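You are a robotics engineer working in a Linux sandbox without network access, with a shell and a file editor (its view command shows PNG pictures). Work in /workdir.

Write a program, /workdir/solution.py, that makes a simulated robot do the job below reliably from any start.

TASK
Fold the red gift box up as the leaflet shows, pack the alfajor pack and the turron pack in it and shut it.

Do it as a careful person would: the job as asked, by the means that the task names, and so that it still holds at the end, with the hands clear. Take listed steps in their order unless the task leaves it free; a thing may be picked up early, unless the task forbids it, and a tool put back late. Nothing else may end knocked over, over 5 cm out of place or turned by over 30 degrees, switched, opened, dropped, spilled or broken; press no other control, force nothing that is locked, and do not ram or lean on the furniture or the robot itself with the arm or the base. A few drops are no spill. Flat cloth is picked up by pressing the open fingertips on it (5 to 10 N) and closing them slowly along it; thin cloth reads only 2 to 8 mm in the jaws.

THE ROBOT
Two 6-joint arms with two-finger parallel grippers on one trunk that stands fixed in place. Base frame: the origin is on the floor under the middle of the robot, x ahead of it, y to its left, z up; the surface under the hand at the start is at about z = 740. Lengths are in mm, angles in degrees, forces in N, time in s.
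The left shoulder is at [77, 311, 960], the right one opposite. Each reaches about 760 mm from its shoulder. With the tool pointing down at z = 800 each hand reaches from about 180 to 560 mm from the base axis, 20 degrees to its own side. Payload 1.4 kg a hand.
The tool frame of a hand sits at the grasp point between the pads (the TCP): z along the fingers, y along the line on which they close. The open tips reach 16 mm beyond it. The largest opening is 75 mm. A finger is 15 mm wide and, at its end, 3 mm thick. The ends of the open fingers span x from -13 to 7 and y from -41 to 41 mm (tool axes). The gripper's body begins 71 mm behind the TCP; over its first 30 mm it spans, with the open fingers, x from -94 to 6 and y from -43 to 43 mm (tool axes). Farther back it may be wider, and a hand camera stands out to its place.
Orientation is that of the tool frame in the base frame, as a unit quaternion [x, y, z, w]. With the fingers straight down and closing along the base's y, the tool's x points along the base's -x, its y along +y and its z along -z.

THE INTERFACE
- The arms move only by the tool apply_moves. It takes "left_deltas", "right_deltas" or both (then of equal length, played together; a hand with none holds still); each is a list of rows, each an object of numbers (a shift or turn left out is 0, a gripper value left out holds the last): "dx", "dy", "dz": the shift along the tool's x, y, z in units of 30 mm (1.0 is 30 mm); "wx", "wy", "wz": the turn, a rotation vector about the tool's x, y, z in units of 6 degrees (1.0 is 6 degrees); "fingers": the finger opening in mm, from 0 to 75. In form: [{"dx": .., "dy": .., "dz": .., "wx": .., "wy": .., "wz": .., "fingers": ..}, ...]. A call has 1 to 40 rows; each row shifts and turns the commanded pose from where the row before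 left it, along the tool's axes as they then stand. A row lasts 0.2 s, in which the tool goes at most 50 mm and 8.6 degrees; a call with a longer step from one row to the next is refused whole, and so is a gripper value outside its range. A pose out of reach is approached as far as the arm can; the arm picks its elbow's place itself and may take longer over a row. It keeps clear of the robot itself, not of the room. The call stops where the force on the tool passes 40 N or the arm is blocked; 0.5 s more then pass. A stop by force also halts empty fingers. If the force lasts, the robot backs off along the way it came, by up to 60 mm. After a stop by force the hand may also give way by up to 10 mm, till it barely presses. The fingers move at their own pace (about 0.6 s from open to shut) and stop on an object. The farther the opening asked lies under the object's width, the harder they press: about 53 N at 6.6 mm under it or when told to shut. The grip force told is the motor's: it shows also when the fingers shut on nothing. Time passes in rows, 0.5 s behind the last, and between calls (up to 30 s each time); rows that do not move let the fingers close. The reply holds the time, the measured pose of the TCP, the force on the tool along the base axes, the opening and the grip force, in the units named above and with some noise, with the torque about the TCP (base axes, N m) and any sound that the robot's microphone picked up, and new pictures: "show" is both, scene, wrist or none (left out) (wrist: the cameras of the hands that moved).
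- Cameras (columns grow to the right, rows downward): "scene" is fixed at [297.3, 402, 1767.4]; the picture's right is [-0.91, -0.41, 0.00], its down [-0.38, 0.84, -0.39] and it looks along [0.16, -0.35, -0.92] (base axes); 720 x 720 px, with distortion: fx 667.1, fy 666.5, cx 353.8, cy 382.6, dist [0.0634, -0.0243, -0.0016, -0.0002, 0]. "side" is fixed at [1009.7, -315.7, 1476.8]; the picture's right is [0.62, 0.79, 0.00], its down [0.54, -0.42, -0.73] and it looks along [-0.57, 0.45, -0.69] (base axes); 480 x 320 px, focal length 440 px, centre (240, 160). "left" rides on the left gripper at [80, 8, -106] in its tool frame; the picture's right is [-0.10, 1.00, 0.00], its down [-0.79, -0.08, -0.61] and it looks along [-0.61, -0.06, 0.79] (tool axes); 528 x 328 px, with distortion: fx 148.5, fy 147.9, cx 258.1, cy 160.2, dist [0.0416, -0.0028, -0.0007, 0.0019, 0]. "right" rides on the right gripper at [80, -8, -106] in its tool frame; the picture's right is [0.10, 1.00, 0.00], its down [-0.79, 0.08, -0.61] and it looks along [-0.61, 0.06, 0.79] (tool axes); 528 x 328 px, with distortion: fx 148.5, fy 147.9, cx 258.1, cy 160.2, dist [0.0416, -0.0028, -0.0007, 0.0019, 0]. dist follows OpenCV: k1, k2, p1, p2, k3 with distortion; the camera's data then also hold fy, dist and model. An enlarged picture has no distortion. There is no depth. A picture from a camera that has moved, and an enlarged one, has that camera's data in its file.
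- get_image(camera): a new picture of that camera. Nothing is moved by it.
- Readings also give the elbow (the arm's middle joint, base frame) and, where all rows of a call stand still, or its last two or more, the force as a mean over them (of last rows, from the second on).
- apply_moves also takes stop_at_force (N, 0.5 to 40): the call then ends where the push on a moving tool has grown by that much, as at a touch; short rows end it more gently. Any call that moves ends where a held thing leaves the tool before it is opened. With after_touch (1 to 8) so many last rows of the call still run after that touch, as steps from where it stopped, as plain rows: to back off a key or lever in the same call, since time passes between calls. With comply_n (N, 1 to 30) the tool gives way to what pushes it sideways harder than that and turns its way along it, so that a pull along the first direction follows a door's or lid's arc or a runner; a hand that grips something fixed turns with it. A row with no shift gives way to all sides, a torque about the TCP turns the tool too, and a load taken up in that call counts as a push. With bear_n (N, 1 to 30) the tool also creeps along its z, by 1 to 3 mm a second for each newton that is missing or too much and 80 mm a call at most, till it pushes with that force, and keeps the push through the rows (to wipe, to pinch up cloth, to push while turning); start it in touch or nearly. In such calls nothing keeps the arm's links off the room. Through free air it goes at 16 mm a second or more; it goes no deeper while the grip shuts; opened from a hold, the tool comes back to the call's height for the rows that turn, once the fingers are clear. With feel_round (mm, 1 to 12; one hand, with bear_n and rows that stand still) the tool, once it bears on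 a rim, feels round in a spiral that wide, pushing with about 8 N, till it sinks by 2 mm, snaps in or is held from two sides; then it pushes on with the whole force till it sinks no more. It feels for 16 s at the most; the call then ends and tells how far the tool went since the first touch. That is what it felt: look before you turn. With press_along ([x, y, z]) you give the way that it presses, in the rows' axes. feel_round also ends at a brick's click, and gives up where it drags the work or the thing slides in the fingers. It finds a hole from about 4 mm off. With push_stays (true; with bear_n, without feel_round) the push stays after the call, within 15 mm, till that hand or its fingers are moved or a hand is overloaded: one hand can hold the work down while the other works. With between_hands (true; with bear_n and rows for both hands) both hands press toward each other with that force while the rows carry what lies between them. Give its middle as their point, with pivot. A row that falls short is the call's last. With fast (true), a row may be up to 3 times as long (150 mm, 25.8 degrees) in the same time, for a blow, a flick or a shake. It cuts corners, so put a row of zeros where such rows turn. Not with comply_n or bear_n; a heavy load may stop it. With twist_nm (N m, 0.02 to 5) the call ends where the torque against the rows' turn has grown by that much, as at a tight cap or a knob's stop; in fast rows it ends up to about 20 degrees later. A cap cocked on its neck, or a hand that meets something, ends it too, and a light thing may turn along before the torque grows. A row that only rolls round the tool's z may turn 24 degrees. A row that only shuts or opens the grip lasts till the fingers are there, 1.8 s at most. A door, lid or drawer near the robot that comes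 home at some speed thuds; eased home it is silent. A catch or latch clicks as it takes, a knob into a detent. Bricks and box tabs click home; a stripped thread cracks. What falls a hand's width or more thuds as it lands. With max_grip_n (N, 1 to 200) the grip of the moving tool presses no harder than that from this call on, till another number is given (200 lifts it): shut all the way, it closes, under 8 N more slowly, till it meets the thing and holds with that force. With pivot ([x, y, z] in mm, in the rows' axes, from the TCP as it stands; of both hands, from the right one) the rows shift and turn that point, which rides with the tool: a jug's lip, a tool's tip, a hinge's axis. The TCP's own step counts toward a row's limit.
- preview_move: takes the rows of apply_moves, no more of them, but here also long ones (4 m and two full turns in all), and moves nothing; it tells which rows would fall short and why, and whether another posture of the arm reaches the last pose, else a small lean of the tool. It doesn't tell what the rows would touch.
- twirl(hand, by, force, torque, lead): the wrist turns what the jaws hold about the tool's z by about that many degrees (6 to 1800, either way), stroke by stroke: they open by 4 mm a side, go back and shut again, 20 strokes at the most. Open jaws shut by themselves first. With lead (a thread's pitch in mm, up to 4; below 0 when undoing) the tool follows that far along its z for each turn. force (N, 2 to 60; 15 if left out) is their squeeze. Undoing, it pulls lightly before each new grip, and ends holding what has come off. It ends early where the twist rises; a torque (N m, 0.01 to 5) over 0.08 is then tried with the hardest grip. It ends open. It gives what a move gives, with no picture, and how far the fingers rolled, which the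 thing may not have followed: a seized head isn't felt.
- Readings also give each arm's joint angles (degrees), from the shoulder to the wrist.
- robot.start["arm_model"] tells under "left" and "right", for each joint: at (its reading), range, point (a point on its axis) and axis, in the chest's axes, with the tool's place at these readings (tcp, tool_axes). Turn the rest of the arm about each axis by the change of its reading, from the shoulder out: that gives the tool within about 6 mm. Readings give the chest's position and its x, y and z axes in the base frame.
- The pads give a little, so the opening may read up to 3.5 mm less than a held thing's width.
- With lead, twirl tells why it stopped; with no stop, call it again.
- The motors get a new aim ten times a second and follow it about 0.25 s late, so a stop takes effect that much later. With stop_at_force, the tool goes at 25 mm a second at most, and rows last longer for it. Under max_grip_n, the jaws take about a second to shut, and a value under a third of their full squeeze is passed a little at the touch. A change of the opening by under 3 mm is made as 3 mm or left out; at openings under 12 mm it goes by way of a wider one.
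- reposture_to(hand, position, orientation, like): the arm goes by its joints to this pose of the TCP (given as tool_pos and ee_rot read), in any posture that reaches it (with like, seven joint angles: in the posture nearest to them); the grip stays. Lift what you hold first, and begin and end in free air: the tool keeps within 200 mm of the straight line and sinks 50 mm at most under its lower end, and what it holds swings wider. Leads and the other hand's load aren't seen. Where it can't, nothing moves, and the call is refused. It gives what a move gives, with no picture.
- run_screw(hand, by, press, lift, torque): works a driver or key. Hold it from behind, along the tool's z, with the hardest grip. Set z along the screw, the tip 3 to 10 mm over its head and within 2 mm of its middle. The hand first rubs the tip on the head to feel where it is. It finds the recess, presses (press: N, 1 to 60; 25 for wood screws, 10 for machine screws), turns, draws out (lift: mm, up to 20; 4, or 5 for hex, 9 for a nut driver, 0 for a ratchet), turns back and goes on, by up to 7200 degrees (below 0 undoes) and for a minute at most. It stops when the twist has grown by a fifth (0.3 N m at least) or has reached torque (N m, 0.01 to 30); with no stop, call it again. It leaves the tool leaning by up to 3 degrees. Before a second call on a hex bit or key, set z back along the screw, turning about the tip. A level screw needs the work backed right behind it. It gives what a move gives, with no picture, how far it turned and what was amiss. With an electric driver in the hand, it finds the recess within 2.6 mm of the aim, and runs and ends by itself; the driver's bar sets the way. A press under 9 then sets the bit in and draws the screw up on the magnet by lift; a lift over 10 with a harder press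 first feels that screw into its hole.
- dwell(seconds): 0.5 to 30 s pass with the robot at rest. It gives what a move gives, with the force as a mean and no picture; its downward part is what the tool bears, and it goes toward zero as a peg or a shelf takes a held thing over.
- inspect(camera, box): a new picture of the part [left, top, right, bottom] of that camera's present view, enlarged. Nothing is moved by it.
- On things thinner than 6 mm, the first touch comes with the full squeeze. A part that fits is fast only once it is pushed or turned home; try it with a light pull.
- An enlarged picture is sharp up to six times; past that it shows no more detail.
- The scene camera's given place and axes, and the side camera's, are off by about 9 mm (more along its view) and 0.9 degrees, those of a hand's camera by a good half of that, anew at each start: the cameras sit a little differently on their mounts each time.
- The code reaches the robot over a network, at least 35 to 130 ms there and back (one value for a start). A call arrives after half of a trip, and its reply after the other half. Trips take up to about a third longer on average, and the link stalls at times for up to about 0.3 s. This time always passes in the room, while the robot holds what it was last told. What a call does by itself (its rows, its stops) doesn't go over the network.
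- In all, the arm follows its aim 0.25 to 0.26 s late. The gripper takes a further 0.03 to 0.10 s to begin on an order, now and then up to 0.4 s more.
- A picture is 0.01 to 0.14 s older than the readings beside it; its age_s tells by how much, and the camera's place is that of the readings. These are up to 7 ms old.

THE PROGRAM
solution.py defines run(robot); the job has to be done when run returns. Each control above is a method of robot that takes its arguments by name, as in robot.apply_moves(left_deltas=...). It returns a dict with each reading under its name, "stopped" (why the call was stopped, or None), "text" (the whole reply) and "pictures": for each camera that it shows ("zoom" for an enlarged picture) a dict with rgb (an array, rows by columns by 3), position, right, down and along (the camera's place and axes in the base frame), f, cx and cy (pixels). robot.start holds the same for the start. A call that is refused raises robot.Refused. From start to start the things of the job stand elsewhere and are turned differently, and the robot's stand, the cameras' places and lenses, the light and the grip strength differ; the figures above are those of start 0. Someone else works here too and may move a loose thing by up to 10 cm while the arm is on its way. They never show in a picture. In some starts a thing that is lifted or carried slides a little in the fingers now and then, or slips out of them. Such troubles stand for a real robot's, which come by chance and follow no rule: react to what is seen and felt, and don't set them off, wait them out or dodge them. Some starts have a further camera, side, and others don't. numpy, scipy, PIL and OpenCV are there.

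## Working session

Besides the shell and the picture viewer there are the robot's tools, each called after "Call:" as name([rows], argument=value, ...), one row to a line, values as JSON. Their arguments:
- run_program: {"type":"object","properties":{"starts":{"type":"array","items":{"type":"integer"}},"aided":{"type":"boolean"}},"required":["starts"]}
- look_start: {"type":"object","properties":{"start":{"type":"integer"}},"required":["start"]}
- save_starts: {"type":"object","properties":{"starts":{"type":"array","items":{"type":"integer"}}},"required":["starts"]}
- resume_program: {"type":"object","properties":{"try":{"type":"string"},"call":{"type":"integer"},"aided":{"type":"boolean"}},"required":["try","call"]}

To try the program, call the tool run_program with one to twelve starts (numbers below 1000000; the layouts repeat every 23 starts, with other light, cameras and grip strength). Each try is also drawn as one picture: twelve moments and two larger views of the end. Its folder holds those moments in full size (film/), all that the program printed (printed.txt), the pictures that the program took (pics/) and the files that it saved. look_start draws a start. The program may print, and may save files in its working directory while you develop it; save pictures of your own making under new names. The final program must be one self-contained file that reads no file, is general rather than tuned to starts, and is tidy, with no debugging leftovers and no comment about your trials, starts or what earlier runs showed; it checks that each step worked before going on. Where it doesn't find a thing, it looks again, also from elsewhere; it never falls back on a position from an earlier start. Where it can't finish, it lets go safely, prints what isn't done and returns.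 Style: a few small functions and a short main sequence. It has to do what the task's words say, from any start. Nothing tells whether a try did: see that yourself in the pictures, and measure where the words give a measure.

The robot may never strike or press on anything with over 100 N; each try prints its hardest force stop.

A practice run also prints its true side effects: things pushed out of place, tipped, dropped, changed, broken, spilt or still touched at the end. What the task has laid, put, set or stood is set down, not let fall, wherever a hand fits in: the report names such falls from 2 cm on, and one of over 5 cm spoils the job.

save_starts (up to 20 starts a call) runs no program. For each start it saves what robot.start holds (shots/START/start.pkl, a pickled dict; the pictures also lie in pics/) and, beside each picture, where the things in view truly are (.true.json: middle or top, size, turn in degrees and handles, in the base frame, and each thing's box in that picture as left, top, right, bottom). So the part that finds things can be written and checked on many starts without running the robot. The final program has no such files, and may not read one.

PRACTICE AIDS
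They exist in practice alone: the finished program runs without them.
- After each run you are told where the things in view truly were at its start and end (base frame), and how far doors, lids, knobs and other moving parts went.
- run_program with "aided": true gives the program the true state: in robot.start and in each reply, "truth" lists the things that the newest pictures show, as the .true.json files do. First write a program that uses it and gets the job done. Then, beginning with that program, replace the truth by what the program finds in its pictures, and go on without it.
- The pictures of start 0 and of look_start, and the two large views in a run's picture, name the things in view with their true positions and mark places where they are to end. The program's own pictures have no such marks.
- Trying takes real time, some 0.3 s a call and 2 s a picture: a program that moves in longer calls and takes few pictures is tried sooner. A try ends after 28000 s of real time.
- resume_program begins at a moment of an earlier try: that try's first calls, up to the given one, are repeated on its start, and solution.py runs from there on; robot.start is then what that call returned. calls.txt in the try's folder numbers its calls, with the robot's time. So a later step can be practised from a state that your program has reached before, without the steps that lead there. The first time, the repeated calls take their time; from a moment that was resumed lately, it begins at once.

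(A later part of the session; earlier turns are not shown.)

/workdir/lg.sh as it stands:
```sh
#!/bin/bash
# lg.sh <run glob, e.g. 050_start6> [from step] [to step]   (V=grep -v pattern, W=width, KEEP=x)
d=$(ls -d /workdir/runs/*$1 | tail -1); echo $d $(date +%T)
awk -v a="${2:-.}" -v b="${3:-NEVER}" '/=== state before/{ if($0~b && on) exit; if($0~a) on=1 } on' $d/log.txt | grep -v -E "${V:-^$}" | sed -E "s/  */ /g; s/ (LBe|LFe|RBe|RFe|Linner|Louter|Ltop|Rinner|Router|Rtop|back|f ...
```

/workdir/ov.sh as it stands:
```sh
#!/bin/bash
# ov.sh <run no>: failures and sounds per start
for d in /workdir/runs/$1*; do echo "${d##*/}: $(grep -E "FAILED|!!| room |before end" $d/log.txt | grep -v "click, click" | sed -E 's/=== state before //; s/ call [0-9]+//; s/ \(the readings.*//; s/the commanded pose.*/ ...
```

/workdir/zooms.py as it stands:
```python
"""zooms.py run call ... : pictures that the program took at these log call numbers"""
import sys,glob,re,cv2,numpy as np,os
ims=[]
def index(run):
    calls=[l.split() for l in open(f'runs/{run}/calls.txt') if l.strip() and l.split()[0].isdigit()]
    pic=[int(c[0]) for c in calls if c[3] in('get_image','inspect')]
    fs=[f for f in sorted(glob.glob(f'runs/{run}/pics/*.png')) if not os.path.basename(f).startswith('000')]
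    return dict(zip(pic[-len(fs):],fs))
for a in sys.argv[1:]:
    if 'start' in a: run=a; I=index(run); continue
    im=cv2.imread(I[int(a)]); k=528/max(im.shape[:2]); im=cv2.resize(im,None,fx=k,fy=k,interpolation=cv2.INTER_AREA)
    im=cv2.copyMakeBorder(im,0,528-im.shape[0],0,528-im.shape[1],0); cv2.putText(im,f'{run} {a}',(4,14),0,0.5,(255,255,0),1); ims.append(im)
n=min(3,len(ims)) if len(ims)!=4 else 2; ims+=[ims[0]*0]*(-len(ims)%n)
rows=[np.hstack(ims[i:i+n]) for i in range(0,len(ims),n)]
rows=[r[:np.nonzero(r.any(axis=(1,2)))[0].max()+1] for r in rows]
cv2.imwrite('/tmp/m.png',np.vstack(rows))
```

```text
truly, at the start (base frame, mm): red gift box middle [415.0, 187.0, 741.0], turned -57.0 degrees; alfajor pack middle [351.0, -62.0, 758.0], turned -149.0 degrees; red gift box inside top [418.0, 189.0, 743.0], turned -57.0 degrees; turron pack middle [397.0, -140.0, 758.0], turned -149.0 degrees; sweets board middle [374.0, -101.0, 744.0], turned -149.0 degrees; red gift box left front ear middle [276.0, 236.0, 741.0], turned to -0.0 degrees (shut 90.0, open 0.0); red gift box front wall middle [338.0, 138.0, 741.0], turned to 0.0 degrees (shut 90.0, open 0.0); red gift box left outer wall middle [346.0, 293.0, 741.0], turned to -0.0 degrees (shut 90.0, open 0.0); red gift box left wall top middle [327.0, 323.0, 741.0], turned to 0.0 degrees (shut 90.0, open 0.0); red gift box left inner wall middle [308.0, 353.0, 741.0], turned to 0.0 degrees (shut 90.0, open 0.0); red gift box left back ear middle [428.0, 334.0, 741.0], turned to 0.0 degrees (shut 90.0, open 0.0); red gift box right front ear middle [402.0, 41.0, 741.0], turned to -0.0 degrees (shut 90.0, open 0.0); red gift box back wall middle [492.0, 237.0, 741.0], turned to -0.0 degrees (shut 90.0,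 open 0.0); red gift box right outer wall middle [483.0, 81.0, 741.0], turned to -0.0 degrees (shut 90.0, open 0.0); red gift box right back ear middle [553.0, 138.0, 741.0], turned to 0.0 degrees (shut 90.0, open 0.0); red gift box right inner wall middle [521.0, 21.0, 741.0], turned to 0.0 degrees (shut 90.0, open 0.0)
truly, at the end (base frame, mm): red gift box middle [432.0, 129.0, 741.0], turned -76.0 degrees; alfajor pack middle [428.0, 162.0, 753.0], turned -166.0 degrees; red gift box inside top [436.0, 130.0, 743.0], turned -76.0 degrees; turron pack middle [442.0, 100.0, 753.0], turned -167.0 degrees; red gift box left wall top middle [410.0, 217.0, 807.0], turned to 85.9 degrees (shut 90.0, open 0.0); red gift box left front ear middle [378.0, 209.0, 773.0], turned to 89.5 degrees (shut 90.0, open 0.0); red gift box left outer wall middle [409.0, 220.0, 774.0], turned to 89.6 degrees (shut 90.0, open 0.0); red gift box left inner wall middle [411.0, 213.0, 775.0], turned to 93.4 degrees (shut 90.0, open 0.0); red gift box left lid wing middle [413.0, 210.0, 780.0], turned to 89.1 degrees (shut 90.0, open 0.0); red gift box left back ear middle [441.0, 225.0, 772.0], turned to 89.5 degrees (shut 90.0, open 0.0); red gift box lid middle [432.0, 130.0, 804.0], turned to 91.5 degrees (shut 90.0, open 0.0); red gift box front wall middle [374.0, 115.0, 774.0], turned to 89.6 degrees (shut 90.0, open 0.0); red gift box tuck flap middle [377.0, 116.0, 773.0], turned to 88.1 degrees (shut 90.0, open 0.0)
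truly, parts that move: red gift box left front ear turns from 90 (shut) to 0 (open) degrees: -0 at the start, -0.4 to 138.2 on the way, 89.5 at the end; red gift box front wall turns from 90 (shut) to 0 (open) degrees: 0 at the start, 0 to 134.3 on the way, 89.6 at the end; red gift box left outer wall turns from 90 (shut) to 0 (open) degrees: -0 at the start, -0 to 90.3 on the way, 89.6 at the end; red gift box left wall top turns from 90 (shut) to 0 (open) degrees: 0 at the start, -0.4 to 98.2 on the way, 85.9 at the end; red gift box left inner wall turns from 90 (shut) to 0 (open) degrees: 0 at the start, -0.1 to 107.8 on the way, 93.4 at the end; red gift box left back ear turns from 90 (shut) to 0 (open) degrees: 0 at the start, -5.5 to 135.6 on the way, 89.5 at the end; red gift box right front ear turns from 90 (shut) to 0 (open) degrees: -0 at the start, -0.4 to 132.7 on the way, 89.5 at the end; red gift box back wall turns from 90 (shut) to 0 (open) degrees: -0 at the start, -0.2 to 137.5 on the way, 90.8 at the end

start 108: the program ran to its end; ended at 604 s after 367 calls; force stops 0; side effects: none; picture: runs/058_start108/film.png
truly, at the start (base frame, mm): red gift box middle [484.0, 112.0, 741.0], turned -61.0 degrees; alfajor pack middle [540.0, -275.0, 758.0], turned 60.0 degrees; red gift box inside top [487.0, 114.0, 743.0], turned -61.0 degrees; turron pack middle [462.0, -230.0, 758.0], turned 60.0 degrees; red gift box left inner wall middle [389.0, 285.0, 741.0], turned to 0.0 degrees (shut 90.0, open 0.0); red gift box left wall top middle [406.0, 254.0, 741.0], turned to 0.0 degrees (shut 90.0, open 0.0); red gift box left outer wall middle [423.0, 223.0, 741.0], turned to -0.0 degrees (shut 90.0, open 0.0); red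 gift box left front ear middle [349.0, 171.0, 741.0], turned to -0.0 degrees (shut 90.0, open 0.0); red gift box left back ear middle [507.0, 258.0, 741.0], turned to 0.0 degrees (shut 90.0, open 0.0); sweets board middle [501.0, -252.0, 744.0], turned 60.0 degrees; red gift box left lid wing middle [592.0, 293.0, 741.0], turned to 0.0 degrees (shut 90.0, open 0.0)
truly, at the end (base frame, mm): red gift box middle [422.0, 76.0, 741.0], turned -87.0 degrees; alfajor pack middle [424.0, 104.0, 753.0], turned 4.0 degrees; red gift box inside top [426.0, 77.0, 743.0], turned -87.0 degrees; turron pack middle [428.0, 45.0, 753.0], turned 3.0 degrees; red gift box left wall top middle [417.0, 166.0, 807.0], turned to 82.2 degrees (shut 90.0, open 0.0); red gift box left front ear middle [384.0, 164.0, 773.0], turned to 89.5 degrees (shut 90.0, open 0.0); red gift box left outer wall middle [417.0, 170.0, 774.0], turned to 89.6 degrees (shut 90.0, open 0.0); sweets board middle [499.0, -251.0, 744.0], turned 60.0 degrees; red gift box left inner wall middle [417.0, 163.0, 775.0], turned to 97.2 degrees (shut 90.0, open 0.0); red gift box left lid wing middle [418.0, 159.0, 780.0], turned to 89.1 degrees (shut 90.0, open 0.0); red gift box left back ear middle [449.0, 168.0, 772.0], turned to 89.5 degrees (shut 90.0, open 0.0)
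truly, parts that move: red gift box left inner wall turns from 90 (shut) to 0 (open) degrees: 0 at the start, -0.1 to 111.5 on the way, 97.2 at the end; red gift box left wall top turns from 90 (shut) to 0 (open) degrees: 0 at the start, -0.4 to 98.7 on the way, 82.2 at the end; red gift box left outer wall turns from 90 (shut) to 0 (open) degrees: -0 at the start, -0 to 90.3 on the way, 89.6 at the end; red gift box left front ear turns from 90 (shut) to 0 (open) degrees: -0 at the start, -2.1 to 136.6 on the way, 89.5 at the end; red gift box left back ear turns from 90 (shut) to 0 (open) degrees: 0 at the start, -4.1 to 132 on the way, 89.5 at the end; red gift box left lid wing turns from 90 (shut) to 0 (open) degrees: 0 at the start, -0.2 to 119.1 on the way, 89.1 at the end; red gift box front wall turns from 90 (shut) to 0 (open) degrees: 0 at the start, 0 to 135.4 on the way, 89.2 at the end; red gift box back wall turns from 90 (shut) to 0 (open) degrees: -0 at the start, -0.1 to 136.7 on the way, 91.2 at the end

start 110: the program ran to its end; ended at 712 s after 416 calls; force stops 0; side effects: none; picture: runs/058_start110/film.png
truly, at the start (base frame, mm): red gift box middle [455.0, 107.0, 741.0], turned -83.0 degrees; alfajor pack middle [542.0, -236.0, 758.0], turned 83.0 degrees; red gift box inside top [459.0, 107.0, 743.0], turned -83.0 degrees; turron pack middle [453.0, -224.0, 758.0], turned 83.0 degrees; red gift box left inner wall middle [430.0, 302.0, 741.0], turned to 0.0 degrees (shut 90.0, open 0.0); red gift box left wall top middle [434.0, 267.0, 741.0], turned to 0.0 degrees (shut 90.0, open 0.0); red gift box left outer wall middle [439.0, 232.0, 741.0], turned to -0.0 degrees (shut 90.0, open 0.0); red gift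 box left front ear middle [351.0, 211.0, 741.0], turned to -0.0 degrees (shut 90.0, open 0.0); red gift box left back ear middle [530.0, 233.0, 741.0], turned to 0.0 degrees (shut 90.0, open 0.0); sweets board middle [498.0, -230.0, 744.0], turned 83.0 degrees; red gift box left lid wing middle [622.0, 235.0, 741.0], turned to 0.0 degrees (shut 90.0, open 0.0)
truly, at the end (base frame, mm): red gift box middle [431.0, 88.0, 741.0], turned -86.0 degrees; alfajor pack middle [432.0, 119.0, 753.0], turned 5.0 degrees; red gift box inside top [435.0, 89.0, 743.0], turned -86.0 degrees; turron pack middle [437.0, 59.0, 753.0], turned 3.0 degrees; red gift box left wall top middle [424.0, 178.0, 807.0], turned to 83.5 degrees (shut 90.0, open 0.0); sweets board middle [498.0, -230.0, 744.0], turned 83.0 degrees; red gift box left front ear middle [391.0, 176.0, 773.0], turned to 89.5 degrees (shut 90.0, open 0.0); red gift box left outer wall middle [424.0, 182.0, 774.0], turned to 89.6 degrees (shut 90.0, open 0.0); red gift box left inner wall middle [425.0, 174.0, 775.0], turned to 95.8 degrees (shut 90.0, open 0.0); red gift box left lid wing middle [426.0, 171.0, 780.0], turned to 89.1 degrees (shut 90.0, open 0.0); red gift box left back ear middle [456.0, 181.0, 772.0], turned to 89.5 degrees (shut 90.0, open 0.0)
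truly, parts that move: red gift box left inner wall turns from 90 (shut) to 0 (open) degrees: 0 at the start, -0.1 to 108.8 on the way, 95.8 at the end; red gift box left wall top turns from 90 (shut) to 0 (open) degrees: 0 at the start, -0.3 to 98.2 on the way, 83.5 at the end; red gift box left outer wall turns from 90 (shut) to 0 (open) degrees: -0 at the start, -0 to 90.4 on the way, 89.6 at the end; red gift box left front ear turns from 90 (shut) to 0 (open) degrees: -0 at the start, -2.3 to 135.7 on the way, 89.5 at the end; red gift box left back ear turns from 90 (shut) to 0 (open) degrees: 0 at the start, -8.7 to 133.6 on the way, 89.5 at the end; red gift box left lid wing turns from 90 (shut) to 0 (open) degrees: 0 at the start, 0 to 107.6 on the way, 89.1 at the end; red gift box front wall turns from 90 (shut) to 0 (open) degrees: 0 at the start, 0 to 135.6 on the way, 89.2 at the end; red gift box back wall turns from 90 (shut) to 0 (open) degrees: -0 at the start, -0.2 to 139.1 on the way, 91.2 at the end
```

```bash
cd /workdir && ./ov.sh 058 | sed -E 's/\[3 [0-9]s\] box[^;]*;//' && ./lg.sh 058_start101 pack_alfajor
```

```text
058_start100: [344 606s] end;
058_start101: [285 479s] !! stopped in row 7 (right hand): the held thing left the tool; ;[285 479s] FAILED pack_alfajor a move was cut short: stopped in row 7 (right hand): the held thing left the tool; ;[305 498s] FAILED pack_alfajor the alfajor is not to be seen;[325 516s] FAILED pack_alfajor the alfajor is not to be seen;
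058_start102: [52 69s] !! left hand out of reach, approached as far as the arm can: row 2 (row 2: the arm would meet the robot's body; short by ;[52 69s] FAILED loosen_front a move was cut short: a pose was out of reach;[57 77s] !! right hand out of reach, approached as far as the arm can: row 9 (row 9: joint 4 at its end (1 is at the shoulder); sh;[77 100s] !! stopped in row 2 (left hand): the force on the tool passed its limit at 40 N;[77 100s] FAILED loosen_front a move was cut short: stopped in row 2 (left hand): the force on the tool passed its limit at 40 N;[365 609s] end;
058_start104: [99 130s] !! stopped in row 18 (left hand): the held thing left the tool; ;[374 612s] end;
058_start106: [411 661s] end;
058_start107: [392 629s] FAILED shut_lid the lid is not shut;[424 672s] end;
058_start108: [220 359s] !! stopped in row 9 (right hand): the held thing left the tool; ;[367 604s] end;
058_start110: [281 469s] FAILED close_left_side the left side wall does not stand off the table;[416 712s] end;
058_start92: [141 231s] FAILED fold_left_ears an ear is not folded in;[355 605s] end;
058_start97: [266 437s] FAILED close_right_side the tabs did not click home;[304 512s] !! stopped in row 10 (right hand): the held thing left the tool; ;[364 612s] FAILED pack_alfajor the alfajor is not between the fingers;[474 805s] end;
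058_start98: [325 523s] FAILED close_left_side the tabs did not click home;[446 747s] end;
058_start99: [324 568s] end;
/workdir/runs/058_start101 04:03:31
[276 467s] === state before pack_alfajor call 276
[277 467s] truth ([431.0, 63.0, 741.0], -86.0, 0) Linner=96 Ltop=83
[277 467s] scene fit [441.5 67.5] -86.1 [205, 205] {'lid': 0}
[278 467s] truth ([431.0, 63.0, 741.0], -86.0, 0) Linner=96 Ltop=83
[278 467s] scene label alfajor 0.85 [501.6 -146.2 760. ] 176
[279 471s] R tip [488.3 -146.6 809.8] off [-1.3 -1.2 -0.7] F [0.4 0.8 -0.5] w 71.8
[280 471s] truth ([431.0, 63.0, 741.0], -86.0, 0) Linner=96 Rinner=98 Rtop=81
[280 471s] close label alfajor 0.79 [510.9 -142.4 768. ] 176
[281 474s] R tip [507.7 -141.7 753.5] off [-1.2 0.5 -0. ] F [0. 0.7 -0.6] w 71.8
[282 476s] R tip [507.7 -142.6 752.5] off [-1.2 -0.3 -1. ] F [-1. 0.3 0.8] w 47.8
[283 477s] R tip [506.3 -142.4 789.3] off [-2.6 -0.2 -4.2] F [0.2 0.6 -1.4] w 47.8
[284 477s] truth ([431.0, 63.0, 741.0], -86.0, 0) Linner=96 Rinner=98 Rtop=81
[284 477s] scene fit [441.5 67.6] -86.1 [202, 202] {'lid': 0}
[285 479s] !! stopped in row 7 (right hand): the held thing left the tool; the commanded pose is now the measured one
[285 479s] R tip [403.4 -98.3 833.6] off [-4.1 -194.6 0.1] F [-0.4 0.1 -0.7] w 36.0
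[285 479s] FAILED pack_alfajor a move was cut short: stopped in row 7 (right hand): the held thing left the tool; the commanded pose is now the measured one
[286 480s] L tip [228.9 482.5 962.1] off [-0.1 0.7 0.1] F [0.4 1.1 0.4] w 45.2
[286 480s] R tip [403.7 -98.5 833.7] off [0. -0.3 -0.2] F [-0.1 -0.8 0. ] w 51.0
[287 482s] L tip [228.9 482.5 1021.3] off [-0.2 0.4 -0.8] F [0.1 -1.1 -0.8] w 45.2
[288 483s] L tip [230.4 484.3 961.2] off [-0.1 1.5 1.2] F [0.4 1. 0.8] w 45.2
[289 484s] R tip [367.7 -100.9 880.9] off [0.6 0. -0.3] F [1.5 0. -0.5] w 51.0
[290 486s] R tip [230.9 -484.1 961.5] off [0.4 -1.2 1.5] F [-0.4 -0.4 0.6] w 51.0
[291 486s] truth ([431.0, 63.0, 741.0], -86.0, 0) Linner=96 Ltop=83
[291 486s] scene fit [441.5 67.6] -86.2 [203, 203] {'lid': 0}
[292 486s] truth ([431.0, 63.0, 741.0], -86.0, 0) Linner=96 Ltop=83
[292 486s] scene fit [441.5 67.5] -86.2 [203, 203] {'lid': 0}
[293 486s] truth ([431.0, 63.0, 741.0], -86.0, 0) Linner=96 Ltop=83
[293 486s] scene label alfajor 0.61 [420. -109.5 768. ] 178
[294 490s] R tip [309.1 -322.1 891.4] off [1.8 -0.2 -0.7] F [1.1 0.7 0.4] w 75.0
[295 490s] truth ([431.0, 63.0, 741.0], -86.0, 0) Ltop=83 Rinner=98 Rtop=81
[295 490s] hand label alfajor 0.47 [438.8 -458.7 768. ] -29
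[296 492s] R tip [311.5 -217.5 892.4] off [0. 1.1 0.3] F [0.7 0.1 0.5] w 75.0
[297 492s] truth ([431.0, 63.0, 741.0], -86.0, 0) Rinner=98 Rtop=81
[297 492s] hand label alfajor 0.48 [427.1 -94.1 768. ] 6
[298 493s] R tip [321.9 -113.5 892.5] off [-2. 0.1 0.4] F [0.3 -0.8 0.7] w 75.0
[299 493s] truth ([431.0, 63.0, 741.0], -86.0, 0) Ltop=83 Rinner=98 Rtop=81
[299 493s] hand label alfajor 0.46 [524.7 -57.3 768. ] -155
[300 495s] R tip [434.6 -323.7 894. ] off [-2.5 0.4 1.9] F [-1.9 -1.3 -0.7] w 75.0
[301 495s] truth ([431.0, 63.0, 741.0], -86.0, 0) Ltop=83 Rinner=98 Rtop=81
[301 495s] hand label alfajor 0.47 [627.3 -410.8 768. ] 166
[302 496s] R tip [439.3 -212.2 893.4] off [-0. -1. 1.3] F [-0.2 -0.1 0. ] w 75.0
[303 496s] truth ([431.0, 63.0, 741.0], -86.0, 0) Ltop=83 Rinner=98 Rtop=81
[303 496s] hand label alfajor 0.47 [422.3 -93.2 768. ] 6
[304 498s] R tip [446.4 -103.1 890.5] off [-0.7 -0.7 -1.6] F [-1.4 -0.6 -1.1] w 75.0
[305 498s] truth ([431.0, 63.0, 741.0], -86.0, 0) Ltop=83 Rinner=98 Rtop=81
[305 498s] hand label alfajor 0.46 [617.2 -130. 768. ] -7
[305 498s] FAILED pack_alfajor the alfajor is not to be seen
[306 499s] L tip [229.5 483.1 959.5] off [-0.1 -0.1 -0.9] F [0.8 -0.1 0.2] w 60.2
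[306 499s] R tip [446.5 -101.8 890.6] off [-0.5 1. -0.3] F [-0.2 -0.6 -0.2] w 75.0
[307 500s] L tip [229.6 482.2 1018.5] off [0.4 -0.7 -1. ] F [-0.9 -1.4 -1.3] w 60.2
[308 502s] L tip [230. 482.4 958.8] off [-0.5 -0.5 -1.2] F [-1. -0.3 -0.6] w 60.2
[309 503s] R tip [437.8 -105.2 947.3] off [0.3 1.4 -2.3] F [1.3 0.5 -0.6] w 75.0
[310 505s] R tip [230.9 -482.7 960.9] off [0.4 0.1 0.9] F [0.9 -0.9 1.5] w 75.0
[311 505s] truth ([431.0, 63.0, 741.0], -86.0, 0) Linner=96 Ltop=83
[311 505s] scene fit [441.5 67.5] -86.2 [204, 204] {'lid': 0}
[312 505s] truth ([431.0, 63.0, 741.0], -86.0, 0) Linner=96 Ltop=83
[312 505s] scene fit [441.5 67.5] -86.2 [203, 202] {'lid': 0}
[313 505s] truth ([431.0, 63.0, 741.0], -86.0, 0) Linner=96 Ltop=83
[313 505s] scene label alfajor 0.61 [420. -109.5 768. ] 178
[314 509s] R tip [306.6 -321.8 891.4] off [-0.6 0.1 -0.6] F [0.8 0.9 0.9] w 75.0
[315 509s] truth ([431.0, 63.0, 741.0], -86.0, 0) Ltop=83 Rinner=98 Rtop=81
[315 509s] hand label alfajor 0.47 [438.8 -458.7 768. ] -29
[316 511s] R tip [309.6 -218. 892.5] off [-1.8 0.6 0.5] F [0.1 -0.2 0.3] w 75.0
[317 511s] truth ([431.0, 63.0, 741.0], -86.0, 0) Rinner=98 Rtop=81
[317 511s] hand label alfajor 0.47 [425. -93.4 768. ] 6
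[318 512s] R tip [322.4 -112.7 892.6] off [-1.5 0.9 0.5] F [-0.9 0.3 0.4] w 75.0
[319 512s] truth ([431.0, 63.0, 741.0], -86.0, 0) Ltop=83 Rinner=98 Rtop=81
[319 512s] hand label alfajor 0.46 [539.4 -50.9 768. ] -154
[320 514s] R tip [437.2 -322.9 891. ] off [0.1 1.2 -1. ] F [-1.4 0.4 -0.8] w 75.0
[321 514s] truth ([431.0, 63.0, 741.0], -86.0, 0) Ltop=83 Rinner=98 Rtop=81
[321 514s] hand label alfajor 0.47 [635.1 -412.8 768. ] 166
[322 515s] R tip [441.5 -211.5 891.1] off [2.1 -0.3 -1. ] F [0. -0.7 1.5] w 75.0
[323 515s] truth ([431.0, 63.0, 741.0], -86.0, 0) Ltop=83 Rinner=98 Rtop=81
[323 515s] hand label alfajor 0.47 [424.3 -93. 768. ] 6
[324 516s] R tip [446.6 -103. 891. ] off [-0.5 -0.7 -1.1] F [-1.4 -0.7 -0.5] w 75.0
[325 516s] truth ([431.0, 63.0, 741.0], -86.0, 0) Ltop=83 Rinner=98 Rtop=81
[325 516s] hand label alfajor 0.47 [653.1 -76.3 768. ] -162
[325 516s] FAILED pack_alfajor the alfajor is not to be seen
[326 518s] L tip [230.7 482.6 959.3] off [-0.1 0.1 0.2] F [-0.6 0.1 0.8] w 75.0
[326 518s] R tip [447.3 -101.4 891.2] off [0.2 1.3 -0. ] F [-0.8 -0.7 -0.7] w 75.0
[327 520s] L tip [231.2 482.9 1018.8] off [0.2 0. -0.4] F [0. -0.2 -0.5] w 75.0
[328 521s] L tip [230.9 483.7 960.6] off [0.4 0.9 0.6] F [-0.1 -0.6 -0.4] w 75.0
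[329 522s] R tip [438.2 -104.8 948.6] off [-0.3 1. -2. ] F [-0.6 -1.3 0. ] w 75.0
[330 524s] R tip [231. -480.9 961.2] off [0.5 2. 1.2] F [0.4 0. -0.2] w 75.0
```

```bash
cd /workdir && export OMP_NUM_THREADS=1 && python3 zooms.py 058_start101 293 297 299 303 && cp /tmp/m.png /tmp/a.png
```

```text
(no output)
```

View /tmp/a.png

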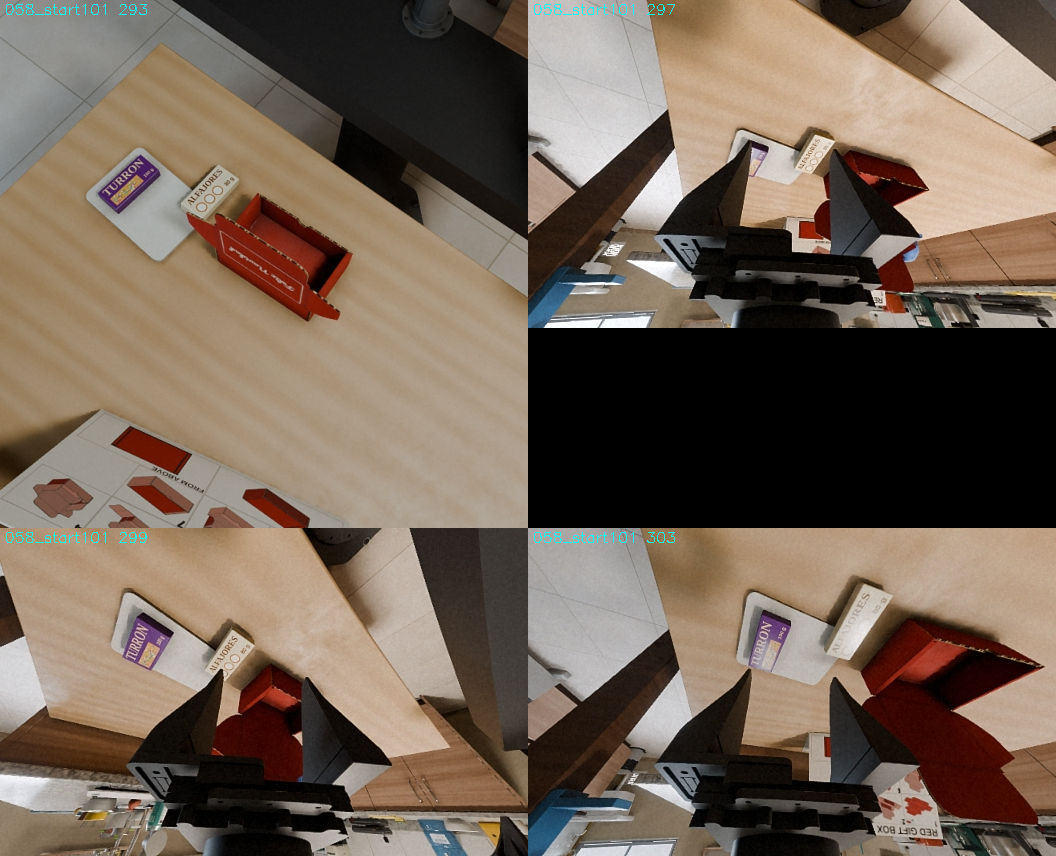

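```bash
cd /workdir && ./lg.sh 056_start13 pack_turron fold_flap | grep -v truth | head -32; ./lg.sh 056_start2 pack_alfajor pack_turron | grep -v truth| head -12;  ./lg.sh 058_start97 pack_alfajor pack_turron | grep -v truth| head -28; grep -h -i -E "slip|slid|moved|someone" runs/05[68]*/printed.txt | head
```

```text
/workdir/runs/056_start13 04:04:28
[318 529s] === state before pack_turron call 318
[319 529s] scene fit [445.8 63.8] -85.1 [218, 221] {'lid': 0}
[320 529s] scene label turron 0.83 [364.4 -347.8 760. ] -174
[321 535s] R tip [352.9 -350.2 811.1] off [0.4 -1.1 0.6] F [-0.4 0.1 -0.2] w 71.8
[322 535s] close label turron 0.7 [371.6 -339.5 768. ] -174
[323 537s] R tip [368.3 -338.8 753.1] off [-1.3 0.9 -0.4] F [0.2 0.3 -0.3] w 71.8
[324 539s] R tip [367.5 -338.2 751.9] off [-2.1 1.5 -1.6] F [-0.5 -0.2 -0.6] w 47.8
[325 540s] R tip [366.4 -338.3 790.5] off [-3.3 1.4 -3. ] F [-0.3 -0.2 -1.8] w 47.8
[326 540s] scene fit [445.8 63.8] -85.1 [219, 218] {'lid': 0}
[327 544s] !! stopped in row 13 (right hand): the held thing left the tool; the commanded pose is now the measured one
[327 544s] R tip [416.8 -68.8 835.5] off [0.3 -99. 2. ] F [0.4 -0.9 0. ] w 33.2
[327 544s] FAILED pack_turron a move was cut short: stopped in row 13 (right hand): the held thing left the tool; the commanded pose is now the measured one
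[328 545s] L tip [230.2 482.4 963.8] off [-0. 0.1 0.1] F [0.3 -0.1 0.6] w 44.8
[328 545s] R tip [417.2 -69.2 835.7] off [0.5 -0.7 0.2] F [0.3 -0.9 0.7] w 48.4
[329 546s] L tip [230.6 482.1 994.4] off [0.3 -0.3 0.6] F [-1.5 -0.8 -0.6] w 44.8
[330 547s] L tip [229.7 481.9 962.7] off [-0.8 -1. 2.7] F [-0.8 -1.6 -1. ] w 44.8
[331 548s] R tip [381.5 -72.2 881.8] off [1. 0. -0.7] F [1.6 0.4 0. ] w 48.4
[332 551s] R tip [229.8 -483.1 964.2] off [-0.7 -0.3 4.2] F [0.6 0.8 0.4] w 48.4
[333 551s] scene fit [445.8 63.8] -85.1 [221, 221] {'lid': 0}
[334 551s] scene fit [445.8 63.8] -85.1 [222, 222] {'lid': 0}
[335 551s] scene label turron 0.79 [409. -140. 768.] -174
[336 556s] R tip [398.7 -141.1 818.1] off [1.7 0.2 -0.4] F [1. 0.3 0.9] w 71.6
[337 556s] close label turron 0.79 [417.1 -140.7 760. ] -174
[338 558s] R tip [416.2 -141. 743.9] off [1.1 -0.1 -1.6] F [-0.2 0. 0.4] w 71.6
[339 560s] R tip [416.1 -141. 743.6] off [1. -0.1 -1.9] F [0.3 1.2 1.9] w 47.8
[340 561s] R tip [412.1 -143. 780.5] off [-3. -2.2 -5. ] F [-0.8 -0.5 -1.9] w 47.8
[341 561s] scene fit [445.8 63.8] -85.1 [219, 216] {'lid': 0}
[342 565s] R tip [415.5 28.7 828.9] off [-1. -1.5 -4.6] F [-0.4 -0.5 -0.6] w 47.8
[343 565s] scene fit [445.7 63.9] -85.2 [159, 158] {'lid': 0}
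[344 565s] hand fit [449.5 65.1] -85.6 75 {'lid': 5}
[345 568s] R tip [462.4 35.9 749.2] off [-0.4 0.9 1.7] F [-4.2 -1. 10.1] w 47.8
/workdir/runs/056_start2 04:04:28
[244 421s] === state before pack_alfajor call 244
[245 421s] scene fit [442.3 63.4] -86.4 [170, 169] {'lid': 0}
[246 421s] scene label alfajor 0.73 [457.3 -137.8 768. ] 158
[247 426s] R tip [443.6 -133.6 820.7] off [-2.5 -0.4 2.2] F [-0.5 -0.4 1. ] w 71.7
[248 426s] close label alfajor 0.74 [469. -140.9 768. ] 159
[249 428s] R tip [467.3 -139.8 755.7] off [0.2 0.4 2.2] F [-0.2 0.4 0.7] w 71.7
[250 430s] R tip [465.9 -139.8 754.6] off [-1.2 0.3 1.1] F [-1.1 0. 0.7] w 47.7
[251 431s] R tip [466.2 -140.7 791.5] off [-0.9 -0.5 -2. ] F [0.3 -0.1 -2.5] w 48.3
[252 431s] scene fit [441.9 63.6] -86.7 [175, 174] {'lid': 0}
[253 432s] !! stopped in row 1 (right hand): the held thing left the tool; the commanded pose is now the measured one
[253 432s] R tip [464.8 -138.4 796.7] off [56.6 -231.1 -36.8] F [0.2 -0.4 -0.3] w 12.0
/workdir/runs/058_start97 04:04:28
[358 600s] === state before pack_alfajor call 358
[359 600s] scene fit [444.5 59.1] -86.3 [331, 284] {'lid': 0}
[360 600s] scene label alfajor 0.82 [404.4 -216.8 768. ] -71
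[361 605s] R tip [404.9 -203.2 814.8] off [4.4 2.3 -3.7] F [0. -0.3 0.6] w 71.7
[362 605s] close label alfajor 0.83 [405.5 -218.5 768. ] -71
[363 607s] R tip [415.7 -219.9 769.2] off [10.9 -3.3 15.7] F [-6.7 5.2 24. ] w 71.4
[364 612s] R tip [434.3 -214.3 768.7] off [29.5 2.3 15.2] F [0.3 2.5 16.8] w 31.4
[364 612s] FAILED pack_alfajor the alfajor is not between the fingers
[365 614s] L tip [231.5 480.9 961.1] off [0.4 -0.5 0.1] F [-0.1 -0.1 0. ] w 45.4
[365 614s] R tip [433.4 -216.5 768.9] off [1.9 -1. 2.8] F [-1. -1. 0.1] w 46.2
[366 615s] L tip [232.8 480.5 989.7] off [1.1 -0.3 -1.4] F [-1. -1. -0.6] w 45.4
[367 616s] L tip [235.7 483.1 960.5] off [5.2 0.3 0.5] F [-1. 0.1 0. ] w 45.4
[368 617s] R tip [418.3 -177.9 814.6] off [1.7 0.6 0.8] F [0.3 -0.6 0. ] w 46.2
[369 619s] R tip [229.4 -477. 959.3] off [-1.1 5.8 -0.7] F [-0.9 -0.3 0.1] w 46.2
[370 619s] scene fit [444.5 59.1] -86.3 [335, 336] {'lid': 0}
[371 619s] scene fit [444.5 59.1] -86.3 [335, 332] {'lid': 0}
[372 619s] scene label alfajor 0.76 [443.3 -213.6 768. ] -72
[373 625s] R tip [440.7 -200.1 818. ] off [1.1 2.2 -0.5] F [0.3 0.8 0.9] w 72.2
[374 625s] close label alfajor 0.76 [445.9 -217. 768. ] -72
[375 627s] R tip [452.4 -217.7 769.6] off [7.1 -2.6 16.1] F [-4.4 4.7 19.1] w 72.0
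[376 630s] R tip [459.3 -219.2 769.4] off [13.9 -4.1 15.9] F [-1.6 1.4 15.4] w 47.3
[377 631s] R tip [444.3 -215.7 795.1] off [-1.1 -0.7 1.6] F [-0.9 -0.2 -1.5] w 47.3
[378 631s] scene fit [444.5 59.1] -86.3 [336, 337] {'lid': 0}
[379 637s] R tip [409.7 86.2 833.3] off [-0.9 -1.8 -0.2] F [-0.8 -1.6 -1.2] w 47.3
[380 637s] scene fit [444.4 59.2] -86.4 [319, 321] {'lid': 0}
[381 637s] hand fit [444.2 63.6] -87.5 85 {'lid': -3}
[382 640s] R tip [461. 101.4 764.8] off [7.1 6.4 17.3] F [-3.5 -1.1 11.9] w 47.3
```

```bash
cd /workdir && grep -E "drop|calibrated|===|FAILED" runs/058_start97/log.txt | cut -c1-200; for d in runs/058*; do echo "${d##*/} $(grep drop $d/log.txt | sed -E 's/.*drop \[([^]]*)\].*/\1/' | tr '\n' ';')"; done
```

```text
[0 0s] === state before survey call 0
[3 2s] === state before learn_arms call 3
[19 20s] calibrated left [  1.1  -1.    1.3   0.5   0.3   0.4  22.2 -11.2   2.2   0.3   0.7   0.5   2.4   1.6   6.2  -0.    0.1  -0.1] [167, 208, 223, 213, 226, 201, 174]
[35 43s] calibrated right [ 1.   0.3 -1.1  4.3  0.1  0.9 40.7 -9.9 -7.8 -0.4 -0.2  0.4  5.6  3.5 -4.1 -0.3  0.5  0.1] [128, 153, 275, 225, 214, 195, 190]
[35 43s] === state before loosen_front call 35
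[42 59s]   drop [-0.3, -3.0] [False, True, True]
[51 70s]   drop [-1.0, -3.6] [True, True, True]
[60 81s]   drop [-1.8, -2.7] [True, True, True]
[69 92s]   drop [-0.8, -3.4] [True, True, True]
[78 103s]   drop [-0.4, -3.7] [True, True, True]
[87 115s]   drop [-0.0, -4.0] [True, True, True]
[98 129s]   drop [2.4] [True, True, True]
[102 139s] === state before loosen_flap call 102
[109 146s]   drop [1.1] [False, True, True]
[113 155s] === state before raise_back_wall call 113
[119 162s]   drop [-3.5] [True, True, True]
[131 200s] === state before raise_front_wall call 131
[137 207s]   drop [0.8] [True, True, True]
[144 225s] === state before fold_left_ears call 144
[162 253s]   drop [-2.6] [True, True, True]
[175 282s] === state before fold_right_ears call 175
[183 290s]   drop [0.9] [True, True, True]
[197 321s] === state before close_right_side call 197
[229 381s]   drop [-0.3] [True, True, True]
[266 437s] FAILED close_right_side the tabs did not click home
[295 488s]   drop [0.0] [True, True, True]
[333 551s] === state before close_left_side call 333
[358 600s] === state before pack_alfajor call 358
[364 612s] FAILED pack_alfajor the alfajor is not between the fingers
[386 647s] === state before pack_turron call 386
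[412 689s] === state before fold_flap call 412
[422 712s] === state before fold_wings call 422
[437 743s] === state before lead_wings_in call 437
[448 764s] === state before shut_lid call 448
[474 805s] === state before end call 474
058_start100 -2.2, -3.6;0.1, -4.5;2.3;-0.2;-4.6;-0.7;-4.5;-0.8;-0.5;
058_start101 0.7, -3.2;0.3, -4.6;-0.2, -3.8;-0.2, -3.7;-0.4, -4.0;0.4;1.6;-0.7;-4.0;-0.8;-2.7;-0.4;-1.3;
058_start102 -2.4, -2.4;-1.9, -3.1;-2.4, -4.0;0.8;0.5;-1.8;-4.2;-0.8;-4.1;-1.3;-1.5;
058_start104 -2.4, -5.0;-2.5, -4.8;-2.2, -5.1;0.1, -4.6;-0.2;0.4;-2.0;-2.1;-3.5;-1.0;-2.8;-2.0;-1.4;
058_start106 0.5, -3.5;-0.2, -4.9;0.8, -4.0;0.0, -3.1;-0.5, -3.5;-0.3, -3.8;-0.1, -3.9;-0.3, -3.7;0.5;0.2;0.1;-5.0;-0.6;-2.8;0.4;0.6;
058_start107 -0.9, -5.1;-2.2, -4.5;-1.9, -4.1;-1.2, -4.7;-1.1, -5.2;-2.2, -4.4;-1.2;-1.0;-1.0;-4.2;-2.2;-2.2;-0.8;-2.3;
058_start108 -3.0, -2.3;-2.6, -5.2;-2.5, -4.2;-2.1, -5.8;-2.8, -5.3;-1.5;-1.9;-4.7;-3.0;-3.7;-2.1;-3.1;
058_start110 -3.7, -0.6;-1.7, -2.1;-3.1, -1.6;-2.9, -1.9;-2.2, -3.1;-2.8, -2.5;-1.6;-1.6;-2.6;-2.2;-3.9;-0.5;-2.8;-4.0;
058_start92 -2.7, -3.8;1.1;1.1;-1.6;-4.4;-1.2;-4.0;-3.5;-0.7;-1.6;
058_start97 -0.3, -3.0;-1.0, -3.6;-1.8, -2.7;-0.8, -3.4;-0.4, -3.7;-0.0, -4.0;2.4;1.1;-3.5;0.8;-2.6;0.9;-0.3;0.0;
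058_start98 2.4, -2.3;2.7, -2.9;2.8, -2.8;4.1, -2.7;3.0, -1.1;3.1, -2.8;3.0, -2.4;2.6, -2.6;2.6;4.0;2.9;-2.4;1.1;-1.2;2.8;2.5;
058_start99 -0.2, -4.9;0.3, -4.7;3.4;0.5;-6.3;-0.1;-5.1;0.2;0.1;
```

```bash
cd /workdir && export OMP_NUM_THREADS=1 && python3 zooms.py 058_start97 360 362 372 374 381 407; ./lg.sh 058_start97 pack_alfajor fold_flap | grep -v truth| tail -32
```

```text
[381 637s] hand fit [444.2 63.6] -87.5 85 {'lid': -3}
[382 640s] R tip [461. 101.4 764.8] off [7.1 6.4 17.3] F [-3.5 -1.1 11.9] w 47.3
[383 645s] R tip [401.4 -108.7 849.9] off [1.6 -0.1 1.4] F [1. 0.4 -0.4] w 55.2
[384 647s] R tip [231.9 -482.3 962.7] off [1.4 0.5 2.7] F [0.2 -0.1 0.7] w 55.2
[385 647s] scene fit [456.4 65. ] -86.2 [273, 283] {'lid': 0}
[386 647s] packed 171 [12.5 14.7 17.5]
[386 647s] === state before pack_turron call 386
[387 647s] scene fit [456.6 65.1] -86.3 [295, 277] {'lid': 0}
[388 650s] L tip [232.2 480.2 956.3] off [1.7 -2.6 -3.7] F [-0.1 -0.1 0.9] w 45.4
[388 650s] R tip [235. -482.5 963.6] off [4.5 0.4 3.6] F [0.3 -0.9 0.7] w 55.2
[389 653s] L tip [392.7 90.2 822.8] off [-2. 5. -4.7] F [-0.1 0.7 0.2] w 54.3
[390 653s] scene fit [457.3 65.7] -86.7 [259, 93] {'lid': 0}
[391 653s] hand fit [454.5 64. ] -86.3 79 {'lid': 0}
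[392 657s] L tip [393.9 84.3 770.4] off [0.3 0.1 -2.1] F [0.5 -0.6 1.8] w 2.2
[393 659s] L tip [370.9 83.7 770.4] off [-2.7 0. -2.1] F [-1.4 1. -1.2] w 2.0
[396 662s] L tip [332.3 77.4 838.6] off [-0.3 -2.7 -1.9] F [0.4 -0.7 -0.5] w 30.0
[397 664s] L tip [233. 480.7 963.8] off [2.5 -2.1 3.8] F [0.1 0.8 0.8] w 30.0
[398 664s] scene label turron 0.82 [497.6 -186.5 768. ] -71
[399 669s] R tip [495.5 -176.6 818.9] off [1.9 -1.5 0.4] F [0.3 0.7 0.2] w 72.2
[400 669s] close label turron 0.84 [499.7 -191.1 768. ] -71
[401 671s] R tip [499.9 -190.4 754.1] off [0.9 -1.1 0.6] F [-0.1 -1.1 -0.2] w 72.2
[402 673s] R tip [499.7 -190.3 752.8] off [0.7 -1.1 -0.7] F [0.4 -0.2 -0.7] w 47.9
[403 674s] R tip [497.8 -189.6 791.4] off [-1.3 -0.4 -2.1] F [-0.7 -0.5 -1. ] w 47.9
[404 674s] scene fit [431.1 64.8] -85.5 [193, 193] {'lid': -1}
[405 679s] R tip [399.5 30.7 834.9] off [-2.2 -0.6 1.4] F [-1. -1.7 -1.3] w 47.9
[406 679s] scene fit [430.8 65.3] -85.5 [205, 79] {'lid': -1}
[407 679s] hand fit [432.9 69.5] -85.6 77 {'lid': 2}
[408 683s] R tip [446.5 38.7 748.3] off [0.2 -0.7 0.8] F [0.2 -0.3 -0.4] w 47.9
[409 687s] R tip [393.2 -105. 849.1] off [-0.9 -1. 0.6] F [-0.3 -0.6 -0.7] w 54.9
[410 689s] R tip [229.6 -484.4 960.4] off [-0.9 -1.6 0.4] F [-0.5 0.5 -1.1] w 54.9
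[411 689s] scene fit [430.9 64.8] -85.2 [191, 0] {'lid': -1}
[412 689s] packed 171 [8.1 15.7 34. ]
```

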